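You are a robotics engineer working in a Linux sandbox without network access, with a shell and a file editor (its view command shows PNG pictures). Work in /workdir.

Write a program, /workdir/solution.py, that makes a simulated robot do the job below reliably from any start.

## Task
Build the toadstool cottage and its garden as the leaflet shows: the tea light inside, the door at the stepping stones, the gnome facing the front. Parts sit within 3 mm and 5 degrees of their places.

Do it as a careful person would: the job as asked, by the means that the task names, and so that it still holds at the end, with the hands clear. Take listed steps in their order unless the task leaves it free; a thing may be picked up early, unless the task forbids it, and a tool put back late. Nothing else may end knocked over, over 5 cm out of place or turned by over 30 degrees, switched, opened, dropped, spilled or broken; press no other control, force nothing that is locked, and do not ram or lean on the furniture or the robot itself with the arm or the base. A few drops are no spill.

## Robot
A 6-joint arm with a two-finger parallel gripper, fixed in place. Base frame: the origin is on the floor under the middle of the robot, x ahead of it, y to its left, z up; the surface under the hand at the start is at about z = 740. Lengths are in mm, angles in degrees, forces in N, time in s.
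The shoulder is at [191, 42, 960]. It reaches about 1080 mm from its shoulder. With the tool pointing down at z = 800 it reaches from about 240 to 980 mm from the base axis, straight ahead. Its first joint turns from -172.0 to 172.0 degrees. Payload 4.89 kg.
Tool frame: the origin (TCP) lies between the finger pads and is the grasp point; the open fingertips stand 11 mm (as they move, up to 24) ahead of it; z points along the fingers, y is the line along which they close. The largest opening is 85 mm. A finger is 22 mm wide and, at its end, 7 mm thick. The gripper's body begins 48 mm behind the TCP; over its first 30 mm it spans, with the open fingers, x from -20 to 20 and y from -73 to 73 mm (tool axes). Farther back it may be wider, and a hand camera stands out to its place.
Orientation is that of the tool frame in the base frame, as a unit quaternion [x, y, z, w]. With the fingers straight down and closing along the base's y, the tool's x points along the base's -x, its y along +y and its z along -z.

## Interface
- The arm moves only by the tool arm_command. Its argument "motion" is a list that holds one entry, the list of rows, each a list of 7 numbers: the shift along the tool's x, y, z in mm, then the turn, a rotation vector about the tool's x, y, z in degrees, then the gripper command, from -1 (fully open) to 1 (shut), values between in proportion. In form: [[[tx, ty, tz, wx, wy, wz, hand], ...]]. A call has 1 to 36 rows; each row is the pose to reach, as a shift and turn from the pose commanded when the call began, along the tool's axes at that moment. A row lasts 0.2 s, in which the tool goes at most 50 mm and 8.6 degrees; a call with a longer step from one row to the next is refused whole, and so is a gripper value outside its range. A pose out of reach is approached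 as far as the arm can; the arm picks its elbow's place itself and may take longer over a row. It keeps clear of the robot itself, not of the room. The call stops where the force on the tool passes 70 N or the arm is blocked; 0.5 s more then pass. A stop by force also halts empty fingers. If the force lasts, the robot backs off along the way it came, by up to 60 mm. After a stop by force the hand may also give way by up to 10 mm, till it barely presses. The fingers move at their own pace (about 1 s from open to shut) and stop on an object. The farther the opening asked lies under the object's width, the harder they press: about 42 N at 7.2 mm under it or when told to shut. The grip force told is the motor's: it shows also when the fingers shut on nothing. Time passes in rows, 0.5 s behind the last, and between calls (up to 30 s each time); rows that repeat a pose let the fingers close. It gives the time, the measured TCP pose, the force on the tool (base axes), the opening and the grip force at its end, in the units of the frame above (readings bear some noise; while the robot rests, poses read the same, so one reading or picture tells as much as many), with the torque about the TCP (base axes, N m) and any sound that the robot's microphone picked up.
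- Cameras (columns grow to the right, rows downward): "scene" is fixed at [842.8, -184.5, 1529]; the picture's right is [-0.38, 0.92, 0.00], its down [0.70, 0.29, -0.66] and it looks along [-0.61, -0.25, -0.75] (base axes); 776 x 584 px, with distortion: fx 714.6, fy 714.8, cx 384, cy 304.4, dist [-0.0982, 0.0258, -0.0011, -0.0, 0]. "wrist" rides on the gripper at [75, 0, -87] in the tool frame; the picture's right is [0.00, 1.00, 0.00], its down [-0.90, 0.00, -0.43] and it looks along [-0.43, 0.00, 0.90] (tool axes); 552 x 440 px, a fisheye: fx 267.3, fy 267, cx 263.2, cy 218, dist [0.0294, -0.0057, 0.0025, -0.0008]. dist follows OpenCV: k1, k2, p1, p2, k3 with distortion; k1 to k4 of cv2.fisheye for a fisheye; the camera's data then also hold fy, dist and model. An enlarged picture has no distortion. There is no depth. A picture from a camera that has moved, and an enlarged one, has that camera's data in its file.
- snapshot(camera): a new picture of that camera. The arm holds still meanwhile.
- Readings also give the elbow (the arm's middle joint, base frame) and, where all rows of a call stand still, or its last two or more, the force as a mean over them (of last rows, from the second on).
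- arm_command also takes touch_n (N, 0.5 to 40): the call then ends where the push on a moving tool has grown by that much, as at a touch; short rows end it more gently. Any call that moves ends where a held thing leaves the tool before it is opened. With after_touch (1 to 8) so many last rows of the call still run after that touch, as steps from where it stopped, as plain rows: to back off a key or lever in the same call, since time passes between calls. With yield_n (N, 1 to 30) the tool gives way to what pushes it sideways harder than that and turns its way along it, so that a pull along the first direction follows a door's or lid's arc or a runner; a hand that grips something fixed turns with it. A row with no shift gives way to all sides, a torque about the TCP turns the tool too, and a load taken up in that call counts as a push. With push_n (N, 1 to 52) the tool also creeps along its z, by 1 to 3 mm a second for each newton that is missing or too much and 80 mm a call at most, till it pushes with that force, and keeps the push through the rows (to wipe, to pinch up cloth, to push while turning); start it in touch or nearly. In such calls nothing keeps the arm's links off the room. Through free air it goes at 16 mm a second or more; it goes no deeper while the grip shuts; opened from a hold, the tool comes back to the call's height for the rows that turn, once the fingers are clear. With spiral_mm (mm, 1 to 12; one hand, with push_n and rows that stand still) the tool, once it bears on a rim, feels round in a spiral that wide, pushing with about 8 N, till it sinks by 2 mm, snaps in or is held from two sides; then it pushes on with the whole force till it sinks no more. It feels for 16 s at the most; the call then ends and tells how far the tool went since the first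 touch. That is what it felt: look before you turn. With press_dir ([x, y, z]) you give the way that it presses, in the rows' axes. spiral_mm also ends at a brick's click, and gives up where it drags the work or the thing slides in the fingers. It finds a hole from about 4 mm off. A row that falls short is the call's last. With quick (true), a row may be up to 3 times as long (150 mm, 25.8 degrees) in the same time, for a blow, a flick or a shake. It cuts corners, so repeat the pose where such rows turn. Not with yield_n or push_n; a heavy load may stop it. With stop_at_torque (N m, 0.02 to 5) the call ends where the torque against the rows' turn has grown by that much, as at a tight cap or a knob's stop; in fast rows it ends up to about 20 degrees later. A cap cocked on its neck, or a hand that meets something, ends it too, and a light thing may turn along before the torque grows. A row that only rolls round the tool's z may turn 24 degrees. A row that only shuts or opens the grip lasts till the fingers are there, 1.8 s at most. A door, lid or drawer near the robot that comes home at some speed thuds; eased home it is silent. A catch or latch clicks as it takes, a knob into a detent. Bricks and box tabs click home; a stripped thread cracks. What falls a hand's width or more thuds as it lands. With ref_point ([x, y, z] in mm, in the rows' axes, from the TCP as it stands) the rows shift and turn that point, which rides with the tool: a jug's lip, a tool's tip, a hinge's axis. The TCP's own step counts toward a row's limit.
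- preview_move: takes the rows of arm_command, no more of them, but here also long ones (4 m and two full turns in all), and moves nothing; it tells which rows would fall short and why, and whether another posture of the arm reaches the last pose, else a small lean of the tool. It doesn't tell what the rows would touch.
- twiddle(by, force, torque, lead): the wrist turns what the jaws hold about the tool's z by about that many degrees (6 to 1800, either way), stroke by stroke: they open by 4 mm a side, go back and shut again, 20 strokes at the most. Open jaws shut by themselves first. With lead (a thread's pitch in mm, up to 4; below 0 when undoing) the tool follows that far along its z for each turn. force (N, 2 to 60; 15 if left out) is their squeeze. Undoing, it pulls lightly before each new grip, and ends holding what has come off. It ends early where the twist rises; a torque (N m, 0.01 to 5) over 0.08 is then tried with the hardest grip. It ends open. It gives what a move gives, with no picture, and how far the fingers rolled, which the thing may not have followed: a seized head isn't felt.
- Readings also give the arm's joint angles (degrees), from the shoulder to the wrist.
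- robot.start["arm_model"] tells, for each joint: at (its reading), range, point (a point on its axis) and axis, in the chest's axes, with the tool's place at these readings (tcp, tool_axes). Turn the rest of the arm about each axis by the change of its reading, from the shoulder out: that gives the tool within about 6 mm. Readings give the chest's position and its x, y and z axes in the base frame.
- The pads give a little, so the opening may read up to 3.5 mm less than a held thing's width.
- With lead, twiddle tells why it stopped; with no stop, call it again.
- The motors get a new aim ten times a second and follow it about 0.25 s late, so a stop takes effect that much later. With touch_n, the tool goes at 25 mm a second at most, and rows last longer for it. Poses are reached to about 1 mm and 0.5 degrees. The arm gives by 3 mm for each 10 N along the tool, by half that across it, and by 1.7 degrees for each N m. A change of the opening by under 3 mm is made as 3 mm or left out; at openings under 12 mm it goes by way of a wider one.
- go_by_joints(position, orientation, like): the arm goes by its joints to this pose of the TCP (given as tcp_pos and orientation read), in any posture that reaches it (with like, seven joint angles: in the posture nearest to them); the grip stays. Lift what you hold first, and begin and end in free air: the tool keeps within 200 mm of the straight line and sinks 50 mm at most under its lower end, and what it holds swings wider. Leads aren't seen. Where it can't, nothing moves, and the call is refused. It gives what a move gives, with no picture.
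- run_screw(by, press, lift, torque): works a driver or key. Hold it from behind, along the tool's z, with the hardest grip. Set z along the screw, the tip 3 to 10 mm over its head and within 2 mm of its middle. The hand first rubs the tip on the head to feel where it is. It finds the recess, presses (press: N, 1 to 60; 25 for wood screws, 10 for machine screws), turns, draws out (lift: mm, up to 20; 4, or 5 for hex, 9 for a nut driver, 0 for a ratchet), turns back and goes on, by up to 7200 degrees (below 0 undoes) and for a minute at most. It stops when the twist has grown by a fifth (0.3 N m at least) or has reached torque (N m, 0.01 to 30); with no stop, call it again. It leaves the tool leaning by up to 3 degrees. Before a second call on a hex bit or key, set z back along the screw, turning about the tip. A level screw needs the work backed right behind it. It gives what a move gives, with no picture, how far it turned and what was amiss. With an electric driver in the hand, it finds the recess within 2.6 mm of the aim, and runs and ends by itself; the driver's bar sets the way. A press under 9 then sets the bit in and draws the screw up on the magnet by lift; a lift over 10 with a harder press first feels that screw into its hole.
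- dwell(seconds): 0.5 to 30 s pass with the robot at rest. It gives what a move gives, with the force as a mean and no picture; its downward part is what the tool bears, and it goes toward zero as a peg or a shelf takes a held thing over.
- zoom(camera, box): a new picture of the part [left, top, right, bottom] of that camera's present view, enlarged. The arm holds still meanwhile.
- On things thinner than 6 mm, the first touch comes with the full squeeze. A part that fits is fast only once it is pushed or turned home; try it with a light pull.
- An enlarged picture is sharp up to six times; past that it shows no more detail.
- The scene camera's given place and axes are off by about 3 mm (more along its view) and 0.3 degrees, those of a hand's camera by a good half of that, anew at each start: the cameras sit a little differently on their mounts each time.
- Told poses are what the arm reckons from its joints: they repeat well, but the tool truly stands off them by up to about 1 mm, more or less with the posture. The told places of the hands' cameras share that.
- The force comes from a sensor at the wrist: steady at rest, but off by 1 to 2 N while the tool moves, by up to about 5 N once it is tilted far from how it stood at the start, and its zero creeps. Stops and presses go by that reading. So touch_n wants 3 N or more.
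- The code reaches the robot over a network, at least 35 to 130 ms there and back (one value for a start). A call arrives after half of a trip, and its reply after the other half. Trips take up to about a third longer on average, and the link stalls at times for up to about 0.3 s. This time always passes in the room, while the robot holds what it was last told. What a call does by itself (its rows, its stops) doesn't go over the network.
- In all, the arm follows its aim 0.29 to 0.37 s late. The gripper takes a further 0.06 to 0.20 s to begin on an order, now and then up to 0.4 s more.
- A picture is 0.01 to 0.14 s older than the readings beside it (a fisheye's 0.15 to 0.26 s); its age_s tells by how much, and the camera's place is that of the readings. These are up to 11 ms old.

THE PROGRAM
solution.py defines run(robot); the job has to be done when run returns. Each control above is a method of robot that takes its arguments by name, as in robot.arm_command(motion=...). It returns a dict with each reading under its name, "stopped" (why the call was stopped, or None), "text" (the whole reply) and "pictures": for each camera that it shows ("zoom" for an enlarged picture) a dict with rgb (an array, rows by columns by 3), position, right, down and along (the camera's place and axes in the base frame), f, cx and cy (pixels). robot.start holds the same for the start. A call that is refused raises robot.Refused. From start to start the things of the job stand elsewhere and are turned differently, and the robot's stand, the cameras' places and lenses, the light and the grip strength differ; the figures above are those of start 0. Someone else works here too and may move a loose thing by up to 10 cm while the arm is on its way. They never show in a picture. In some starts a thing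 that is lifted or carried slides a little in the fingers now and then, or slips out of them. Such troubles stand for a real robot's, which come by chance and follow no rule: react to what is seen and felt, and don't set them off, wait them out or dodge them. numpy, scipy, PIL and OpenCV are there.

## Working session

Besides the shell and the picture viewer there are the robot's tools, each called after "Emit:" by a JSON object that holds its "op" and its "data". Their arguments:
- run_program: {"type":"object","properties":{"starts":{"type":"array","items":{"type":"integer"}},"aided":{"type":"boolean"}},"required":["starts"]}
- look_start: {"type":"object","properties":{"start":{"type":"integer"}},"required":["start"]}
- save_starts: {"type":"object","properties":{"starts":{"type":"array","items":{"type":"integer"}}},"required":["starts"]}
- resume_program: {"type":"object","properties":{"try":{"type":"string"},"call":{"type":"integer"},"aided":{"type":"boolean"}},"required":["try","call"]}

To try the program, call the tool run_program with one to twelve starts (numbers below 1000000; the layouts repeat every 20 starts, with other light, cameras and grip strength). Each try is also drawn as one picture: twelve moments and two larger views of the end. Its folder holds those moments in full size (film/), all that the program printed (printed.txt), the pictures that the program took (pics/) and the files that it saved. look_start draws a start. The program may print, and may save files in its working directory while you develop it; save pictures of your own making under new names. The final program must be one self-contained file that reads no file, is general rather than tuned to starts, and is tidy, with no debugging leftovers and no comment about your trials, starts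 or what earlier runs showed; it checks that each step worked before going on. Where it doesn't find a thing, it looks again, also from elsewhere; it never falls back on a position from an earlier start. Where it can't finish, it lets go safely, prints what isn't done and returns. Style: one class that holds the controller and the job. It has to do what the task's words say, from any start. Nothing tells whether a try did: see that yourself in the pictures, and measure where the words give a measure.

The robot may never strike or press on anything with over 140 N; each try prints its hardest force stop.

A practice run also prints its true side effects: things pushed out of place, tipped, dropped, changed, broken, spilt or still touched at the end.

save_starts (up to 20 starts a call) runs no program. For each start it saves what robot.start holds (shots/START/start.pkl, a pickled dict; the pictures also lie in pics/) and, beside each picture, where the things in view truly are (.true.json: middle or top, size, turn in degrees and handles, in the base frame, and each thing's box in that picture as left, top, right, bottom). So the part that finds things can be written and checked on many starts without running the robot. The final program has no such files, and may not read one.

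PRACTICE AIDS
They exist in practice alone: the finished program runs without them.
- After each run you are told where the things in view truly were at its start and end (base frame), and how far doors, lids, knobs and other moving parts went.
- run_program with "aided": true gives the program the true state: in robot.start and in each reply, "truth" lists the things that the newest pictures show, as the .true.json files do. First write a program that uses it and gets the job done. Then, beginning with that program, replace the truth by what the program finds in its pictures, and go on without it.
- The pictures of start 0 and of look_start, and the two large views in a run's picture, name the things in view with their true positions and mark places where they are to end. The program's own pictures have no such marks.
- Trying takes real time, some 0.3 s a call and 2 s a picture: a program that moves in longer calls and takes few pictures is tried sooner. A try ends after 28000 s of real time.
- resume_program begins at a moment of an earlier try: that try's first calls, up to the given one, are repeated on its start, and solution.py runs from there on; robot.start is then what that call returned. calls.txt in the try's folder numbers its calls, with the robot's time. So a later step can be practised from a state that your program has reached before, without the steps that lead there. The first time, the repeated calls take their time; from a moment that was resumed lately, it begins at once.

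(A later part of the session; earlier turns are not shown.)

```bash
cd /workdir; cat src/c_vision.py src/d_hand.py
```

```text
# --------------------------------------------------------------------------------------------- vision

FAINT_EDGE = 0.008
CELL = 2.5

# Log of red / green, of blue / green and of the brightness against the lawn's, then how much each varies.
COLOURS = {
    "lawn": (-0.52, -0.65, 0.0, 0.09, 0.12, 0.6), "fir": (-0.55, -0.28, -0.4, 0.2, 0.1, 0.7),
    "red": (1.08, -0.05, -0.2, 0.3, 0.12, 0.7), "white": (0.005, 0.0, 0.8, 0.045, 0.06, 0.5),
    "cream": (0.04, -0.085, 0.55, 0.045, 0.06, 0.7), "grey": (-0.02, 0.05, 0.3, 0.05, 0.07, 0.6),
    "board": (0.13, -0.225, 0.6, 0.06, 0.09, 0.6), "wood": (0.23, -0.305, 0.1, 0.07, 0.1, 0.8),
    "bark": (0.28, -0.2, -0.3, 0.12, 0.15, 0.6), "rack": (0.245, -0.19, -0.3, 0.09, 0.13, 0.5),
    "blue": (-0.19, 0.43, -0.1, 0.18, 0.2, 0.7), "orange": (0.68, -0.65, 0.1, 0.17, 0.22, 0.7),
    "pink": (0.26, -0.1, 0.5, 0.1, 0.1, 0.7), "yellow": (0.22, -0.71, 0.15, 0.1, 0.28, 0.7),
    "dark": (0.0, -0.2, -1.0, 0.7, 0.4, 1.0)}


def camera_pose(picture):
    T = np.eye(4)
    T[:3, :3] = np.array([picture["right"], picture["down"], picture["along"]]).T
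    T[:3, :3] = Rotation.from_matrix(T[:3, :3]).as_matrix()
    T[:3, 3] = picture["position"]
    return T


def through_lens(lens, local):
    """Pixels of points given in the camera's frame."""
    xy = local[..., :2] / np.maximum(local[..., 2:], 1e-3)
    if lens.get("model") == "fisheye":
        r = np.linalg.norm(xy, axis=-1, keepdims=True) + 1e-9
        theta = np.arctan(r)
        xy = xy / r * theta * np.polyval([*lens["dist"][3::-1], 1], theta ** 2)
    elif lens.get("model") == "radial":
        k1, k2, _, _, k3 = lens["dist"]
        xy = xy * np.polyval([k3, k2, k1, 1], np.minimum(np.square(xy).sum(-1, keepdims=True), 1))
    return xy * [lens["f"], lens.get("fy", lens["f"])] + [lens["cx"], lens["cy"]]


def make_view(picture, camera, cast=(0, 0, 4.4)):
    """A picture made ready for measuring: brightness and two colour differences, evenly scaled."""
    rgb = picture["rgb"].astype(np.float32)
    red, green, blue = cv2.split(cv2.GaussianBlur(rgb, (0, 0), 1.0))
    bright = (red + green + blue) / 3
    level = cv2.GaussianBlur(bright, (0, 0), 12) + 0.5 * bright.mean() + 5
    channels = cv2.merge([0.7 * bright, red - green, (red + green) / 2 - blue])
    red, green, blue = np.log(red + 4), np.log(green + 4), np.log(blue + 4)
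    tint = cv2.merge([red - green, blue - green, (red + green + blue) / 3]) - np.float32(cast)
    return Record(lens={k: v for k, v in picture.items() if k != "rgb"}, camera=camera, rgb=rgb,
                  channels=channels, level=level, tint=tint, maps={}, others=[], hand=None)


def project(view, points):
    return through_lens(view.lens, apply(inverse(view.camera), points))


def in_picture(view, pixels, margin=3):
    height, width = view.level.shape
    return np.all((pixels > margin) & (pixels < [width - 1 - margin, height - 1 - margin]), axis=-1)


def sample(image, pixels):
    """The image's values at the pixels (rows x columns x 2)."""
    pixels = np.clip(pixels, -9, 9999).astype(np.float32)
    return cv2.remap(image, pixels[..., 0], pixels[..., 1], cv2.INTER_LINEAR, borderMode=cv2.BORDER_REPLICATE)


def likeness(view, colour):
    """A map of how much each pixel is of that colour (0 to 1)."""
    if colour not in view.maps:
        middle, spread = np.float32(COLOURS[colour]).reshape(2, 3)
        view.maps[colour] = np.exp(-0.5 * np.square((view.tint - middle) / spread).sum(-1))
    return view.maps[colour]


def edge_field(view, blur):
    """A map of edge strength (0 to 1) times the cosine and the sine of twice the edge normal's angle."""
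    blur = 2 ** (round(2 * np.log2(max(blur, 1))) / 2)
    if blur not in view.maps:
        gx = cv2.Sobel(view.channels, cv2.CV_32F, 1, 0, scale=1 / 8) / view.level[..., None]
        gy = cv2.Sobel(view.channels, cv2.CV_32F, 0, 1, scale=1 / 8) / view.level[..., None]
        xx, yy, xy = (cv2.GaussianBlur((a * b).sum(-1), (0, 0), blur) for a, b in ((gx, gx), (gy, gy), (gx, gy)))
        view.maps[blur] = cv2.merge([xx - yy, 2 * xy]) / (xx + yy + FAINT_EDGE ** 2)[..., None]
    return view.maps[blur]


def doubled(normals):
    return np.stack([normals[..., 0] ** 2 - normals[..., 1] ** 2, 2 * normals[..., 0] * normals[..., 1]], -1)


def trace(view, shape, T, most=500):
    """The body's edges in a view: points (body frame), pixels, normals and pixels per mm."""
    E = visible_edges(shape, T, view.camera[:3, 3], view.others)
    pixels = project(view, apply(T, E[:, :3]))
    along = project(view, apply(T, E[:, :3] + 0.1 * E[:, 3:])) - pixels
    scale = view.lens["f"] / np.maximum(apply(inverse(view.camera) @ T, E[:, :3])[:, 2], 1)
    keep = np.flatnonzero(in_picture(view, pixels) & (np.linalg.norm(along, axis=1) > 0.03 * scale))
    keep = keep[::1 + len(keep) // most]
    return Record(points=E[keep, :3], pixels=pixels[keep], scale=scale[keep],
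                  normals=unit(along[keep]) @ [[0, 1], [-1, 0]])


def edge_offsets(view, edges, reach):
    """For each traced point: how far (mm) along its normal the picture has an edge, and how clear it is."""
    scale = np.median(edges.scale)
    pace = max(1.0, scale / 5)
    half = int(np.ceil(max(2.5, reach * scale / pace))) + 1
    steps = np.arange(-half, half + 1) * pace
    lines = edges.pixels[:, None] + steps[:, None] * edges.normals[:, None]
    side = (edges.normals @ [[0, 1], [-1, 0]])[:, None] * max(1.0, 0.3 * scale)
    profile = sum(sample(view.channels, lines + k * side) for k in range(-2, 3)) / 5
    slope = np.linalg.norm(profile[:, 2:] - profile[:, :-2], axis=-1) / 2
    slope /= sample(view.level, edges.pixels[:, None])
    middle = slope[:, 1:-1]
    peaks = (middle >= slope[:, :-2]) & (middle > slope[:, 2:])
    clear = middle ** 2 / (middle ** 2 + FAINT_EDGE ** 2)
    best = np.argmax(peaks * clear * np.sqrt(middle) * np.exp(-1.5 * (steps[2:-2] / steps[-2]) ** 2), axis=1)
    rows = np.arange(len(best))
    a, b, c = (slope[rows, best + k] for k in range(3))
    between = np.clip((a - c) / (2 * (a - 2 * b + c) - 1e-9), -0.5, 0.5)
    return (steps[2:-2][best] + pace * between) / edges.scale, (peaks * clear)[rows, best]


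def fit_edges(views, shape, place, spread, reaches):
    """Least squares on edge offsets.  place(v) gives the body's pose in each view's camera frame."""
    spread = np.asarray(spread, float)
    free = np.flatnonzero(spread > 0)
    v = np.zeros(len(spread))
    for reach in reaches:
        local = place(v)
        probes = [place(v + 0.01 * np.eye(len(v))[k]) for k in free]
        rows, offsets, weights = [], [], []
        for i, view in enumerate(views):
            edges = trace(view, shape, view.camera @ local[i])
            if len(edges.points) < 8:
                continue
            offset, clear = edge_offsets(view, edges, reach)
            moves = [through_lens(view.lens, apply(p[i], edges.points)) - edges.pixels for p in probes]
            rows.append(np.einsum("knd,nd->nk", moves, edges.normals) / (0.01 * edges.scale[:, None]))
            offsets.append(offset)
            weights.append(clear / (0.3 ** 2 + (1.0 / edges.scale) ** 2) * min(1.0, 100 / len(offset)))
        if not rows:
            break
        J, offset, weight = np.vstack(rows), np.concatenate(offsets), np.concatenate(weights)
        step = np.zeros(len(free))
        for width in reach * np.array([1.0, 0.6, 0.4, 0.3]):
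            w = weight / (1 + ((offset - J @ step) / max(width, 0.2)) ** 2) ** 2
            normal = J.T @ (J * w[:, None]) + np.diag(spread[free] ** -2)
            step = np.linalg.solve(normal, J.T @ (w * offset) - v[free] / spread[free] ** 2)
        v[free] += step
    return v


def refine(views, shape, T, spread, axes=None, reaches=(2.0, 1.2, 0.7, 0.5)):
    """The pose near T that suits the views best.  spread: how far it may be off along and about the axes."""
    axes = pose(*apply(T, shape.middle)) if axes is None else axes
    cameras = [inverse(view.camera) for view in views]
    tail = inverse(axes) @ T

    def place(v):
        moved = axes @ nudge(v) @ tail
        return [c @ moved for c in cameras]

    return axes @ nudge(fit_edges(views, shape, place, spread, reaches)) @ tail


def template(shape, T, eye, others=(), most=60):
    """What the eye sees of the placed body: edge points, their directions, skin points and their colours."""
    E = visible_edges(shape, T, eye)
    E = E[thinned(E, most)]
    skin, colours = visible_skin(shape, T, eye, most=3 * most)
    keep = thinned(skin, most)
    points, skin, colours = apply(T, E[:, :3]), apply(T, skin[keep]), colours[keep]
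    edges_seen, skin_seen = ~hidden(points, eye, others, 0.4), ~hidden(skin, eye, others, 0.02)
    return Record(points=points[edges_seen], directions=E[edges_seen, 3:] @ T[:3, :3].T, all_points=len(points),
                  skin=skin[skin_seen], colours=colours[skin_seen], all_skin=len(skin))


def slide(view, model, shifts, slack):
    """How well a template suits a view at each shift: sums for edges and colours, and the points counted."""
    sums = np.zeros((4, len(shifts)))
    if len(model.points) < 4 or len(model.skin) < 4:
        return sums
    back = inverse(view.camera)
    moves = (shifts @ back[:3, :3].T).astype(np.float32)
    middle = apply(back, model.skin.mean(0)) + moves
    seen = np.flatnonzero(in_picture(view, through_lens(view.lens, middle), -80) & (middle[:, 2] > 20))
    if not len(seen):
        return sums
    moves, points = moves[seen, None], apply(back, model.points)
    pixels = through_lens(view.lens, points.astype(np.float32) + moves)
    ends = through_lens(view.lens, (points + model.directions @ back[:3, :3].T).astype(np.float32) + moves)
    field = sample(edge_field(view, slack * view.lens["f"] / np.median(middle[seen, 2])), pixels)
    inside = in_picture(view, pixels) / model.all_points
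    sums[:2, seen] = -(np.sum(field * doubled(unit(ends - pixels)), -1) * inside).sum(1), inside.sum(1)
    for colour in set(model.colours):
        pixels = through_lens(view.lens, apply(back, model.skin[model.colours == colour]).astype(np.float32) + moves)
        inside = in_picture(view, pixels) / model.all_skin
        sums[2:, seen] += (sample(likeness(view, colour), pixels) * inside).sum(1), inside.sum(1)
    return sums


def merit(sums, stress=1):
    """One figure (0 to 1) from the sums that slide gives; the stress makes the colours count more."""
    return np.sqrt(np.maximum(sums[0], 0) / np.maximum(sums[1], 0.5) * (sums[2] / np.maximum(sums[3], 0.5)) ** stress)


def grid(reach, step):
    marks = np.arange(-round(reach / step), round(reach / step) + 1) * step
    return np.array([(x, y, 0) for x in marks for y in marks], float)


def best_near(views, shape, poses, shifts, slack, most=60, stress=1):
    """The best of these poses and shifts, and its merit."""
    best = (0.0, poses[0])
    for T in poses:
        merits = merit(sum(slide(view, template(shape, T, view.camera[:3, 3], view.others, most), shifts, slack)
                           for view in views), stress)
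        if merits.max() > best[0]:
            best = (merits.max(), shifted(T, shifts[merits.argmax()]))
    return best


def rating(views, shape, T):
    return best_near(views, shape, [T], np.zeros((1, 3)), 0.35, 200)[0]


def showing(views, shape, T):
    """The views that the body's place falls into."""
    corners = apply(T, shape.cloud[thinned(shape.cloud, 40)])
    return [view for view in views if in_picture(view, project(view, corners)).mean() > 0.3]


def chart(views, points, margin):
    """A top view of the ground round the points; its layers, one for each height and cue, are made on demand."""
    low, high = np.min(points, 0)[:2] - margin, np.max(points, 0)[:2] + margin
    ground = np.stack(np.meshgrid(*(np.arange(a, b, CELL) for a, b in zip(low, high))), -1)
    return Record(views=views, ground=ground, wanted=np.ones(ground.shape[:2]), pixels={}, layers={})


def layer(area, cue, height):
    """A colour's likeness or the edge field at that height, as the mean over the chart's views."""
    height = 6 * round(height / 6)
    if height not in area.pixels:
        points = np.dstack([area.ground, np.full(area.ground.shape[:2], height)])
        area.pixels[height] = [project(view, points).astype(np.float32) for view in area.views]
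    if (cue, height) not in area.layers:
        total, count = 0, 0
        for view, pixels in zip(area.views, area.pixels[height]):
            inside = in_picture(view, pixels)
            if not inside.any():
                continue
            if cue == "edges":
                ahead = np.gradient(pixels, axis=1)
                blur = 0.7 * np.median(np.linalg.norm(ahead[inside], axis=-1))
                field = sample(edge_field(view, blur), pixels)
                values = -field.view(np.complex64)[..., 0] * np.conj(unit(ahead).view(np.complex64)[..., 0]) ** 2
            else:
                values = sample(likeness(view, cue), pixels)
            total, count = total + values * inside, count + inside.astype(np.float32)
        area.layers[cue, height] = total / np.maximum(count, 1) + np.zeros(area.ground.shape[:2], np.float32)
    return area.layers[cue, height]


def sweep(area, shape, rests, yaws):
    """Yields likely poses, the likeliest first: each resting pose is tried at every yaw all over the chart."""
    size = np.array(area.ground.shape[:2])

    def summed(terms):
        total = np.zeros(size, np.float32)
        for values, point, factor in terms:
            by = np.clip((point[1::-1] / CELL).round().astype(int), -size, size)
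            source, target = (tuple(slice(max(0, d), n + min(0, d)) for d, n in zip(way, size)) for way in (by, -by))
            total[target] += np.real(values[source] * factor)
        return np.maximum(total, 0) / max(len(terms), 1)

    poses, best, which = [], np.zeros(size), np.zeros(size, int)
    for rest in rests:
        model = template(shape, rest, rest[:3, 3] + (0, 0, 1e5), most=50)
        flat = np.abs(model.directions[:, 2]) < 0.9
        model.points, model.directions = model.points[flat], model.directions[flat]
        for yaw in yaws:
            turn = pose(yaw=yaw)
            ways = np.exp(2j * np.angle(apply(turn, model.directions) @ [1, 1j, 0])).astype(np.complex64)
            edges = summed([(layer(area, "edges", p[2]), p, way) for p, way in zip(apply(turn, model.points), ways)])
            colours = summed([(layer(area, c, p[2]), p, 1) for p, c in zip(apply(turn, model.skin), model.colours)])
            merits = np.sqrt(edges * colours) * area.wanted
            which[merits > best] = len(poses)
            best = np.maximum(best, merits)
            poses.append(turn @ rest)
    while best.max() > 0.12:
        cell = np.unravel_index(best.argmax(), best.shape)
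        yield shifted(poses[which[cell]], (*area.ground[cell], 0))
        best[np.linalg.norm(area.ground - area.ground[cell], axis=-1) < min(0.5 * shape.radius, 25)] = 0


def imprint(views, shape, start):
    """Closely spaced points of a held body's skin that show in all the views (body frame)."""
    eye = apply(inverse(views[0].hand @ start), views[0].camera[:3, 3])
    S = shape.skin[np.sum(shape.skin[:, 3:] * unit(eye - shape.skin[:, :3]), 1) > 0.2]
    S = S[thinned(S, 1500)]
    S = S[~hidden(S[:, :3], eye, [(shape, np.eye(4))], 0.05)]
    S = np.repeat(S, 1 + 3000 // len(S), 0)
    points = S[:, :3] + np.cross(S[:, 3:], np.random.default_rng(0).uniform(-1, 1, (len(S), 3)))
    for view in views:
        spots = apply(view.hand @ start, points)
        points = points[in_picture(view, project(view, spots)) & ~hidden(spots, view.camera[:3, 3], view.others, 0.5)]
    return points


def grain(view, points, poses):
    """The view's fine pattern at the points, for each of the poses, as unit vectors."""
    field = sample(edge_field(view, 1.4), project(view, np.array([apply(T, points) for T in poses])))
    return unit((field - field.mean(1, keepdims=True)).reshape(len(poses), -1))


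def slip(before, after, shape, start):
    """Where a held body sits in the hand in a later view, having slid up or down; None if that doesn't show."""
    points = imprint([before, after], shape, start)
    if len(points) < 300:
        return None
    upward = after.hand[2, :3] * (1, 0, 1)
    options = [shifted(start, height * upward) for height in np.arange(-14, 10, 0.2)]
    scores = grain(after, points, [after.hand @ T for T in options]) @ grain(before, points, [before.hand @ start])[0]
    return options[scores.argmax()] if scores.max() > 0.3 else None


# ------------------------------------------------------------------------------------------- the hand
# The hand's frame is the tool's, turned so that z points from the fingertips to the wrist.  The fingers
# close along y and the camera sits on the -x side.

TOOL = np.diag([-1.0, 1.0, -1.0, 1.0])
OPEN = 85.0
TABLE_HEIGHT = 740.0
FIRST_AXIS = (60.0, 0.0)
ARM_OFFSET = 134.0
TOOL_LENGTH = 242.0
WRIST_RANGE = 166.0
STEEPEST = 65.0


def finger_reach(opening):
    """How far the fingertips stand ahead of the TCP."""
    return np.interp(opening, (0, 20, 40, 60, 85), (24.1, 23.9, 22.3, 19.0, 10.8))


def hand_boxes(opening):
    """Boxes round the hand, as ranges along x, y and z; the camera's comes first."""
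    tip, half = -finger_reach(opening), opening / 2
    boxes = [((-98, -30), (-22, 22), (80, 118)), ((35, 57), (-17, 17), (82, 122)),
             ((-35, 35), (-35, 35), (90, 280)), ((-20, 20), (-73, 73), (48, 95))]
    links = [(7, 7, tip, tip + 4), (11, 7, tip + 3, tip + 38), (7.5, 14, tip + 6, tip + 42),
             (14, 25, tip + 40, 48), (14, 46 - half / 3, 33, 48)]
    for side, (x, thickness, low, high) in itertools.product((-1, 1), links):
        boxes.append(((-x, x), sorted((side * half, side * (half + thickness))), (low, high)))
    if half > 14:
        boxes += [((-19, 19), sorted((side * (0.75 * half + 3), side * half)), (28, 48)) for side in (-1, 1)]
    return np.array(boxes, float)


def lowest(boxes, T):
    return (boxes * T[2, :3, None]).min(2).sum(1).min() + T[2, 3]


def gap(cloud, boxes, poses):
    """The least distance between the points and the boxes at any of the poses, from about 0 to 25 mm."""
    least = 25.0
    low, high = boxes[:, :, 0].astype(np.float32), boxes[:, :, 1].astype(np.float32)
    for points, T in itertools.product((cloud[::16], cloud), poses):
        local = apply(inverse(T), points[points[:, 2] > lowest(boxes, T) - least]).astype(np.float32)
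        local = local[np.all((local > low.min(0) - least) & (local < high.max(0) + least), axis=1), None]
        outside = np.maximum(np.maximum(low - local, local - high), 0)
        least = np.sqrt(np.square(outside).sum(-1).min(initial=least ** 2))
        if least < 1:
            break
    return least


def neutral_yaw(position):
    """The first joint's angle with the wrist over that position; a hand at this yaw has its last joint at zero."""
    x, y = np.subtract(position[:2], FIRST_AXIS)
    return np.degrees(np.arctan2(y, x) - np.arcsin(ARM_OFFSET / max(np.hypot(x, y), 1.5 * ARM_OFFSET)))


def wrist_turn(T):
    """How far the last joint is from the middle of its range with the hand at T."""
    yaw = np.radians(neutral_yaw(apply(T, (0, 0, TOOL_LENGTH))))
    return np.degrees(np.arctan2(*(-np.sin(yaw), np.cos(yaw)) @ T[:2, :2]))


def clearance(others, own, floor, hand, grip, lifts):
    """The room that the hand has at a piece and at heights above it; others and own are point clouds."""
    opened = hand_boxes(grip.opening)
    swept = np.vstack([opened, hand_boxes(grip.width)[4:]])
    if lean(hand) > STEEPEST or abs(wrist_turn(hand)) > WRIST_RANGE - 3 or lowest(swept, hand) < floor + 1:
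        return 0.0
    poses = [raised(hand, z) for z in lifts]
    room = gap(own, opened, poses)
    if room < 1.5:
        return 0.0
    near = (others[:, 2] > floor + 0.5) & (np.abs(others[:, :2] - hand[:2, 3]).max(1) < 130 + 3 * lean(hand))
    return min(room + 2, gap(others[near], swept, poses))


def between(A, B, pace, turn=8.0):
    """Poses from A (left out) to B, at most pace mm apart, turning the way that the wrist's range allows."""
    ends = []
    for T in (A, B):
        yaw, pitch, roll = Rotation.from_matrix(T[:3, :3]).as_euler("ZYX", degrees=True)
        rough = neutral_yaw(T[:3, 3]) + wrist_turn(T)
        ends.append(np.r_[T[:3, 3], rough + wrap(yaw - rough), pitch, roll])
    change = ends[1] - ends[0]
    swing = np.linalg.norm(change[3:5]) + abs(change[5])
    count = int(max(1, np.ceil(np.linalg.norm(change[:3]) / pace), np.ceil(swing / turn)))
    return [pose(*(ends[0] + change * k / count)) for k in range(1, count + 1)]


def through(poses, pace, turn=8.0):
    return [T for A, B in zip(poses, poses[1:]) for T in between(A, B, pace, turn)]


def alike(kind, T):
    """The poses in which the piece looks as it does at T."""
    count = kind.turns or 24
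    return [T @ pose(yaw=360 * k / count) for k in range(count)]


def deviation(kind, A, B):
    """By how many mm and degrees two poses of a piece differ."""
    shift = np.linalg.norm(apply(A, kind.shape.middle) - apply(B, kind.shape.middle))
    turn = min(angle_between(T, B) for T in alike(kind, A)) if kind.turns else lean(inverse(A) @ B)
    return shift, turn


def nearest_rest(kind, T):
    """Of the ways in which the piece can lie, the one into which the least tilt takes it from T."""
    return max((U for rest in kind.lying for U in alike(kind, rest)), key=lambda U: U[2, :3] @ T[2, :3])


def grips(kind, T, floor):
    """The ways to hold a piece that rests at T, the best first.  Each has the hand's pose in the piece's frame."""
    found = []
    for p in kind.pinches:
        lines = range(p.direction - p.play, p.direction + max(p.play, 1), 15)
        if p.play and lean(T) > 10:
            lines = [np.degrees(np.arctan2(T[2, 1], T[2, 0]))]
        for line, side, pitch, room in itertools.product(lines, (0, 180), range(-180, 180, 15), (14, 7)):
            opening = min(OPEN, p.width + room)
            deepest = pose(*p.at, line + side, pitch) @ pose(z=finger_reach(p.width) - p.bite)
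            if lean(T @ deepest) > STEEPEST:
                continue
            fingers = np.vstack([hand_boxes(p.width)[4:], hand_boxes(opening)[4:]])
            off_floor = max(0, floor + 1.2 - lowest(fingers, T @ deepest)) / (T @ deepest)[2, 2]
            askew = (wrap(2 * (line - p.direction)) / 70) ** 2 * (kind.turns == 1)
            for less in (0, 3, 6):
                hand = deepest @ pose(z=off_floor + less)
                if lowest(fingers, T @ hand) < apply(T, p.at)[2] - 1:
                    found.append(Record(cost=p.cost + abs(pitch) / 15 + less / 2 + (room < 10) + askew,
                                        hand=hand, at=p.at, width=p.width, opening=opening))
    return sorted(found, key=lambda grip: grip.cost)


def search_pattern(step, rings):
    """Sideways offsets, from the middle outward."""
    offsets = [np.zeros(3)]
    for ring in range(1, rings + 1):
        angles = (np.arange(6 * ring) * (1 + 6 * (ring // 2)) % (6 * ring)) * 2 * np.pi / (6 * ring)
        offsets += list(ring * step * np.c_[np.cos(angles), np.sin(angles), 0 * angles])
    return offsets
```

```bash
cd /workdir; sed -n 1,390p src/e_builder.py
```

```text
# -------------------------------------------------------------------------------------------- the job

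SEEN = 0.45
SURE = 0.68
TRIES = 8
CORNERS = np.array([(1, 1), (1, -1), (-1, -1), (-1, 1)])


class CottageBuilder:
    """Controls the arm and builds the cottage.  A step that goes wrong raises RuntimeError."""

    def __init__(self, robot):
        self.robot = robot
        self.note(robot.start)
        self.opening = OPEN
        self.lens = robot.start["pictures"]["wrist"]
        self.mount = inverse(self.hand) @ camera_pose(self.lens)
        self.mount_error = np.eye(4)
        self.told_offset = np.zeros(3)
        self.cast = np.array([0, 0, 4.4])
        self.kinds = make_kinds()
        self.steps = make_steps()
        self.plate_shape = body(plate_solids())
        self.plate = self.board = None
        self.floor = TABLE_HEIGHT + BOARD_THICKNESS
        self.fixtures = []
        self.slots = []
        self.pieces = [Record(kind=self.kinds[step.name], at=None, last=None, missed=[]) for step in self.steps]
        self.held = None
        self.plate_in_doubt = False

    def run(self):
        try:
            self.find_plate()
            self.find_kit()
            for step in self.steps:
                self.carry_out(step)
        except (RuntimeError, self.robot.Refused) as trouble:
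            print("Stopped:", trouble)
        self.withdraw()
        missing = [step.name for step in self.steps if step.piece is None]
        print("Not done: " + ", ".join(missing) if missing else "The cottage and its garden are built.")

    # ---- the arm

    def note(self, reading):
        self.reading = reading
        tool = np.eye(4)
        tool[:3, :3] = Rotation.from_quat(reading["orientation"]).as_matrix()
        tool[:3, 3] = reading["tcp_pos"]
        self.hand = tool @ TOOL

    def rows(self, path):
        """The poses as rows of a command; the turns run on past half a circle without a jump."""
        rows, turn = [], np.zeros(3)
        for T in path:
            step = inverse(self.hand @ TOOL) @ T @ TOOL
            short = Rotation.from_matrix(step[:3, :3]).as_rotvec(degrees=True)
            turn = min(short, short - 360 * unit(short), key=lambda v: np.linalg.norm(v - turn))
            rows.append([*step[:3, 3].tolist(), *turn.tolist(), 1 - 2 * self.opening / OPEN])
        return [rows]

    def follow(self, path, **options):
        """Runs through the poses; tells whether the arm went all the way without a stop."""
        while path:
            count = next((k for k, T in enumerate(path) if k == 36 or angle_between(self.hand, T) > 165), len(path))
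            self.note(self.robot.arm_command(motion=self.rows(path[:count]), **options))
            if self.held and self.reading["width"] < self.held.width - 2.5:
                self.note_slip()
            if self.reading["stopped"] or distance(self.hand, path[count - 1]) > 6:
                return False
            path = path[count:]
        return True

    def note_slip(self):
        """The fingers have closed further: they hold nothing now, or a thinner part of the piece."""
        self.note(self.robot.dwell(seconds=1))
        piece = self.held.piece
        piece.last = self.hand
        self.held.width = self.reading["width"]
        if self.held.width < 4:
            self.held = None
        raise RuntimeError(f"the {piece.kind.name} slipped in the fingers")

    def move(self, goal):
        for _ in range(3):
            if self.follow(between(self.hand, goal, 30 if self.held else 42)):
                return
            if self.reading["stopped"] and "left the tool" not in self.reading["stopped"]:
                break
        raise RuntimeError("the arm did not get through")

    def settle(self, goal):
        """Takes out the last fraction of a millimetre that the joints' friction leaves."""
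        self.move(goal)
        for _ in range(4):
            error = goal[:3, 3] - self.hand[:3, 3]
            if np.linalg.norm(error[:2]) < 0.25:
                break
            self.follow([shifted(self.hand, 0.7 * error)] * 2)

    def feel_down(self, level, force, slow=()):
        """Lowers the TCP to that level or to a touch, slowly near the levels given; tells if nothing touched."""
        heights = [self.hand[2, 3]]
        while heights[-1] > level:
            near = any(abs(heights[-1] - z) < 4.5 for z in slow)
            heights.append(max(level, heights[-1] - (1 if near else 3)))
        free = self.follow([raised(self.hand, z - heights[0]) for z in heights[1:]], touch_n=force)
        pressed = self.hand[2, 3] - level
        if not self.reading["stopped"] and pressed > 1.5:
            self.follow([raised(self.hand, pressed)])
            return False
        return free

    def set_fingers(self, opening):
        if opening != self.opening:
            self.opening = opening
            self.follow([self.hand] * 3)

    def in_reach(self, *poses):
        path = through(poses, 60, 30)
        path = [path[k] for k in thinned(path, 36)]
        if max(abs(wrist_turn(T)) for T in poses[1:]) > WRIST_RANGE:
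            return False
        try:
            return "every row is in reach" in self.robot.preview_move(motion=self.rows(path))["text"]
        except self.robot.Refused:
            return False

    def outline(self):
        """Boxes round the hand and what it holds."""
        if not self.held:
            return np.vstack([hand_boxes(self.opening), hand_boxes(self.reading["width"])])
        cloud = apply(self.held.pose, self.held.piece.kind.shape.cloud)
        return np.vstack([hand_boxes(self.held.width), [np.c_[cloud.min(0), cloud.max(0)]]])

    def route(self, goal, *beyond):
        """Corners of a clear way to the goal (up, across, down), or None.

        Near the limits of the arm's reach the way up or down slants toward the middle of its range.
        """
        boxes, cloud, ends = self.outline(), self.obstacles(), (self.hand, goal)
        height = max(T[2, 3] for T in ends)
        if np.linalg.norm((goal - self.hand)[:2, 3]) > 40:
            height = max(height, *(self.floor + 95 + T[2, 3] - lowest(boxes, T) for T in ends))
        ways = [unit(T[:2, 3]) * np.sign(600 - np.hypot(*T[:2, 3])) for T in ends]
        for asides in sorted(itertools.product((0, 40, 110), repeat=2), key=sum):
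            for level in height + np.arange(0, 240, 20):
                tops = [shifted(T, (*aside * way, level - T[2, 3])) for T, aside, way in zip(ends, asides, ways)]
                if gap(cloud, boxes, through(tops, 20, 12)) > 11:
                    clear = all(gap(cloud, boxes, between(T, top, 12)) > min(11, 0.8 * gap(cloud, boxes, [T]))
                                for T, top, aside in zip(ends, tops, asides) if aside)
                    if clear and self.in_reach(self.hand, *tops, goal, *beyond):
                        return [*tops, goal]
                    break
        return None

    def travel(self, goal, way=None):
        way = way or self.route(goal)
        if way is None:
            raise RuntimeError("there is no clear way for the hand")
        for corner in way:
            if distance(self.hand, corner) > 2 or angle_between(self.hand, corner) > 1:
                self.move(corner)

    # ---- what is known of the table

    def built(self):
        return [step.piece for step in self.steps if step.piece]

    def bodies(self, but=None):
        """All known things with their poses, apart from one piece, or from the base plate and what it bears."""
        left_out = self.built() if but is self.plate_shape else [but]
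        pieces = [(p.kind.shape, p.at) for p in self.pieces if p.at is not None and all(p is not q for q in left_out)]
        return [(shape, T) for shape, T in self.fixtures if shape is not but] + pieces

    def obstacles(self, but=None):
        return np.vstack([np.zeros((1, 3)), *(apply(T, shape.cloud) for shape, T in self.bodies(but))])

    def level_under(self, point):
        """The height of the table, board, plate or rack under a point."""
        levels = [self.floor - BOARD_THICKNESS]
        for shape, T in self.fixtures:
            top = T[2, 3] + shape.cloud[:, 2].max()
            if share_inside(np.array([[*point[:2], top - 1]]), [(shape, T)]):
                levels.append(top)
        return max(levels)

    def levels_near(self, T):
        """The heights at which a piece may stand near T."""
        seats = [seat for _, seat in self.slots] + [self.plate @ step.place for step in self.steps]
        levels = {seat[2, 3] for seat in seats if distance(seat, T) < 8}
        return levels or {self.level_under(T[:3, 3] + shift) for shift in grid(14, 14)}

    def free_spots(self, piece):
        """Poses on the board with much room round them, well within the arm's reach."""
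        cloud = self.obstacles(piece)
        spots = apply(self.board, grid(240, 40))
        room = KDTree(cloud[cloud[:, 2] > self.floor + 2, :2]).query(spots[:, :2])[0]
        worth = np.minimum(room, 110) - np.abs(np.hypot(*spots[:, :2].T) - 600) / 8
        return [pose(*spot) for spot in spots[np.argsort(-worth)[:3]]]

    # ---- the camera

    def photograph(self, point, radius):
        """An enlarged picture of what lies within the radius of a point."""
        local = apply(inverse(self.hand @ self.mount), point)
        half = radius * self.lens["f"] / np.linalg.norm(local)
        middle = through_lens(self.lens, local)
        height, width = self.lens["rgb"].shape[:2]
        part = np.clip([*(middle - half), *(middle + half)], 0, [width, height] * 2).astype(int).tolist()
        picture = self.robot.zoom(camera="wrist", box=part)["pictures"]["zoom"]
        told = shifted(camera_pose(picture), -self.told_offset)
        view = make_view(picture, told @ self.mount_error, self.cast)
        view.hand = told @ inverse(self.mount)
        view.fingers = body([solid(box(*b), "dark", 12) for b in hand_boxes(self.reading["width"])[1:]])
        return view

    def viewpoint(self, point, yaw, slant, span, pitch=0):
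        """The hand's pose from which the camera sees the point that far off, at that slant to the fingers."""
        sight = span * np.array([np.sin(np.radians(slant)), 0, -np.cos(np.radians(slant))])
        return pose(*point, yaw, pitch) @ pose(*(-sight - self.mount[:3, 3]))

    def look_from(self, viewpoints, point, radius):
        """A picture from the first of the viewpoints that the hand can get to, or None."""
        self.opening = OPEN
        cloud, boxes = self.obstacles(), hand_boxes(OPEN)
        for T in viewpoints:
            if abs(wrist_turn(T)) < WRIST_RANGE and gap(cloud, boxes, [T]) > 14 and self.in_reach(self.hand, T):
                way = self.route(T)
                if way:
                    self.travel(T, way)
                    self.follow([self.hand])
                    return self.photograph(point, radius)
        return None

    def survey(self, points):
        """Wide pictures of the ground round each point."""
        views = []
        for point in points:
            yaw = neutral_yaw(point)
            choices = [self.viewpoint(point, yaw + turn, 12, 290, pitch)
                       for pitch in (0, 15, 30) for turn in (0, -70, 70, -140, 140)]
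            views.append(self.look_from(choices, point, 125))
        return [view for view in views if view]

    def look_closely(self, piece, T, earlier):
        """A picture from the side that shows most of the piece, other than the sides of earlier views."""
        shape, others = piece.kind.shape, self.bodies(piece)
        point, choices = apply(T, shape.middle), []
        for yaw, (slant, pitch) in itertools.product(range(0, 360, 30), ((24, 0), (41, 0), (15, 25))):
            hand = self.viewpoint(point, yaw, slant, 170 + shape.radius, pitch)
            eye = (hand @ self.mount)[:3, 3]
            ease = 1 - abs(wrist_turn(hand) - wrist_turn(self.hand)) / 600 - pitch / 60
            fresh = all(unit(eye - point) @ unit(view.camera[:3, 3] - point) < 0.88 for view in earlier)
            choices.append(Record(hand=hand, shown=len(visible_edges(shape, T, eye, others)), ease=ease * fresh))
        least = 0.35 * max(choice.shown for choice in choices) * bool(earlier)
        choices.sort(key=lambda choice: -choice.shown * choice.ease)
        return self.look_from([c.hand for c in choices if c.ease and c.shown > least], point, shape.radius + 14)

    def screen(self, views, but=None):
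        """Tells the views what else is known to stand in them."""
        for view in views:
            view.others = self.bodies(but) + ([(view.fingers, view.hand)] if view.hand is not None else [])
        return views

    # ---- finding things

    def candidates(self, area, thing, rests, count, piece=None):
        """Rated poses of a thing in a chart, the best first, apart from places that are taken."""
        shape, step = thing.shape, max(3.0, np.degrees(6 / thing.shape.radius))
        cue, others, found = getattr(thing, "cue", shape), self.bodies(piece), []
        self.screen(area.views, piece)
        for upright, poses in itertools.groupby(rests, lambda T: lean(T) < 1):
            span = 360 if not upright else 360 / thing.turns if thing.turns else step
            guesses = sweep(area, cue, list(poses), np.linspace(0, span, int(np.ceil(span / step)), endpoint=False))
            free = (T for T in itertools.islice(guesses, 12 * count)
                    if share_inside(apply(T, cue.cloud[thinned(cue.cloud, 80)]), others) < 0.35)
            for T in itertools.islice(free, count):
                views = showing(area.views, shape, T)
                if views:
                    turns = (0, -step / 2, step / 2, 180) if thing.turns or not upright else (0,)
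                    turned = [turned_about(T, apply(T, shape.middle), turn) for turn in turns]
                    T = best_near(views, shape, turned, grid(7.5, 1.5), 1.0, 100)[1]
                    loose, tipped = piece is not None, not upright
                    spread = (3, 3, 4 * loose, 8 * tipped, 8 * tipped, 4 * (len(turns) > 1))
                    T = refine(views, shape, T, spread, reaches=(4, 3, 1.5, 1))
                    found.append((rating(views, shape, T), T))
                    if found[-1][0] > SURE:
                        return found[-1:]
        return sorted(found, key=lambda item: -item[0])

    def find_fixture(self, area, thing, level):
        found = self.candidates(area, thing, [pose(z=level)], 6)
        return found[0][1] if found and found[0][0] > 0.4 else None

    def find_square(self, views, shape, guesses):
        """Notes a large thing that stands square to the plate, near one of the guesses."""
        merit, T = best_near(self.screen(views), shape, guesses, grid(120, 4), 2.5, 150)
        if merit > 0.15:
            self.fixtures.append((shape, refine(views, shape, T, (4, 4, 0, 0, 0, 0.5), reaches=(5, 3, 2))))
        return T

    def find_plate(self):
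        """Finds the base plate, feels its height and calibrates the hand's camera on its holes."""
        level = self.floor + PLATE_THICKNESS
        picture = self.robot.start["pictures"]["scene"]
        scene = make_view(picture, camera_pose(picture))
        area = chart([scene], [self.hand[:3, 3]], 800)
        tint = sample(scene.tint, project(scene, np.dstack([area.ground, np.full(area.ground.shape[:2], level)])))
        green = cv2.morphologyEx(np.uint8((tint[..., 0] < -0.25) & (tint[..., 1] < -0.4)), cv2.MORPH_OPEN, np.ones((7, 7)))
        count, labels, sizes, _ = cv2.connectedComponentsWithStats(green)
        if count < 2:
            raise RuntimeError("the base plate is not to be seen")
        lawn = labels == 1 + np.argmax(sizes[1:, cv2.CC_STAT_AREA])
        scene.tint -= np.median(tint[lawn], 0) - np.float32(COLOURS["lawn"][:3])
        middle = np.r_[area.ground[lawn].mean(0), level]
        views = self.survey([middle])
        guess = self.find_fixture(chart(views, [middle], 180), Record(shape=self.plate_shape, turns=1), level)
        if guess is None:
            raise RuntimeError("the base plate is not to be seen")
        self.find_square([scene, *views], make_leaflet(), [guess @ pose(z=-PLATE_THICKNESS, yaw=a) @ pose(y=-180)
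                                                          for a in range(0, 360, 90)])
        self.plate = raised(guess, self.feel_level(apply(guess, (-80, 0, 0))) - level)
        self.floor = self.plate[2, 3] - PLATE_THICKNESS
        self.fixtures.append((self.plate_shape, self.plate))
        self.calibrate()

    def feel_level(self, point):
        above = pose(*point, neutral_yaw(point)) @ pose(z=finger_reach(0))
        self.opening = 0.0
        self.travel(raised(above, 12))
        if self.feel_down(above[2, 3] - 12, 3, above[2, 3] + np.arange(-8, 9, 8)):
            raise RuntimeError("the base plate is not to be felt")
        level = self.hand[2, 3] - finger_reach(0)
        self.move(raised(self.hand, 40))
        return level

    def calibrate(self):
        """Finds how the camera really sits on the hand, from pictures of the plate's holes from all sides."""
        views, hands = [], []
        for turn, u, pitch in ((-90, -105, 0), (-90, 0, 20), (0, 0, 0), (0, -105, -15), (90, 0, 0), (90, -105, 20)):
            point = apply(self.plate, (u, 15, 0))
            view = self.look_from([self.viewpoint(point, neutral_yaw(point) + turn, 12, 200, pitch)], point, 72)
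            if view:
                views.append(view)
                hands.append(self.hand)
        if len(views) < 4:
            raise RuntimeError("the camera cannot get round the base plate")
        terms = np.vstack([np.c_[T[:3, :3], np.eye(3)] for T in hands])
        misses = np.concatenate([(view.camera - T @ self.mount)[:3, 3] for view, T in zip(views, hands)])
        on_hand, self.told_offset = np.linalg.solve(terms.T @ terms + 0.005 * np.eye(6), terms.T @ misses).reshape(2, 3)
        self.mount = shifted(self.mount, on_hand)
        told = [shifted(view.camera, -self.told_offset) for view in views]
        for view, camera in zip(views, told):
            view.camera = camera
        seen = [best_near([view], self.plate_shape, [self.plate], grid(18, 1), 0.7, 200)[1] for view in views]
        terms = np.vstack([np.c_[np.eye(2), -camera[:2, :3]] for camera in told])
        misses = np.concatenate([(T - self.plate)[:2, 3] for T in seen])
        rough = np.linalg.solve(terms.T @ terms + np.diag([0, 0, 0.01, 0.01, 1]), terms.T @ misses)
        plate, error = shifted(self.plate, (*rough[:2], 0)), pose(*rough[2:])
        v = fit_edges(views, body(plate_holes()),
                      lambda v: [inverse(camera @ error @ nudge(v[6:])) @ plate @ nudge(v[:6]) for camera in told],
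                      (10, 10, 0, 0, 0, 2, 3, 3, 4, 0.3, 0.3, 0.3), (3, 3, 2, 1, 0.7, 0.5))
        self.plate[:] = plate @ nudge(v[:6])
        self.mount_error = error @ nudge(v[6:])
        tints = []
        for view, camera in zip(views, told):
            view.camera = camera @ self.mount_error
            points, colours = visible_skin(self.plate_shape, self.plate, view.camera[:3, 3])
            pixels = project(view, apply(self.plate, points[colours == "lawn"]))
            tints.append(sample(view.tint, pixels[in_picture(view, pixels), None])[:, 0])
        self.cast = self.cast + np.median(np.vstack(tints), 0) - COLOURS["lawn"][:3]
        if np.median([rating([view], self.plate_shape, self.plate) for view in views]) < SEEN:
            raise RuntimeError("the holes of the base plate are not clear")

    def assembly(self):
        """The base plate and what is built on it, as one body."""
        parts = [placed(s, inverse(self.plate) @ p.at) for p in self.built() for s in p.kind.shape.solids]
        return body(self.plate_shape.solids + parts)

    def move_assembly(self, T):
        for piece in self.built():
            piece.at = T @ inverse(self.plate) @ piece.at
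        self.plate[:] = T

    def watch_plate(self, point):
        """Follows small shifts of the base plate, from a picture taken past the held piece."""
```

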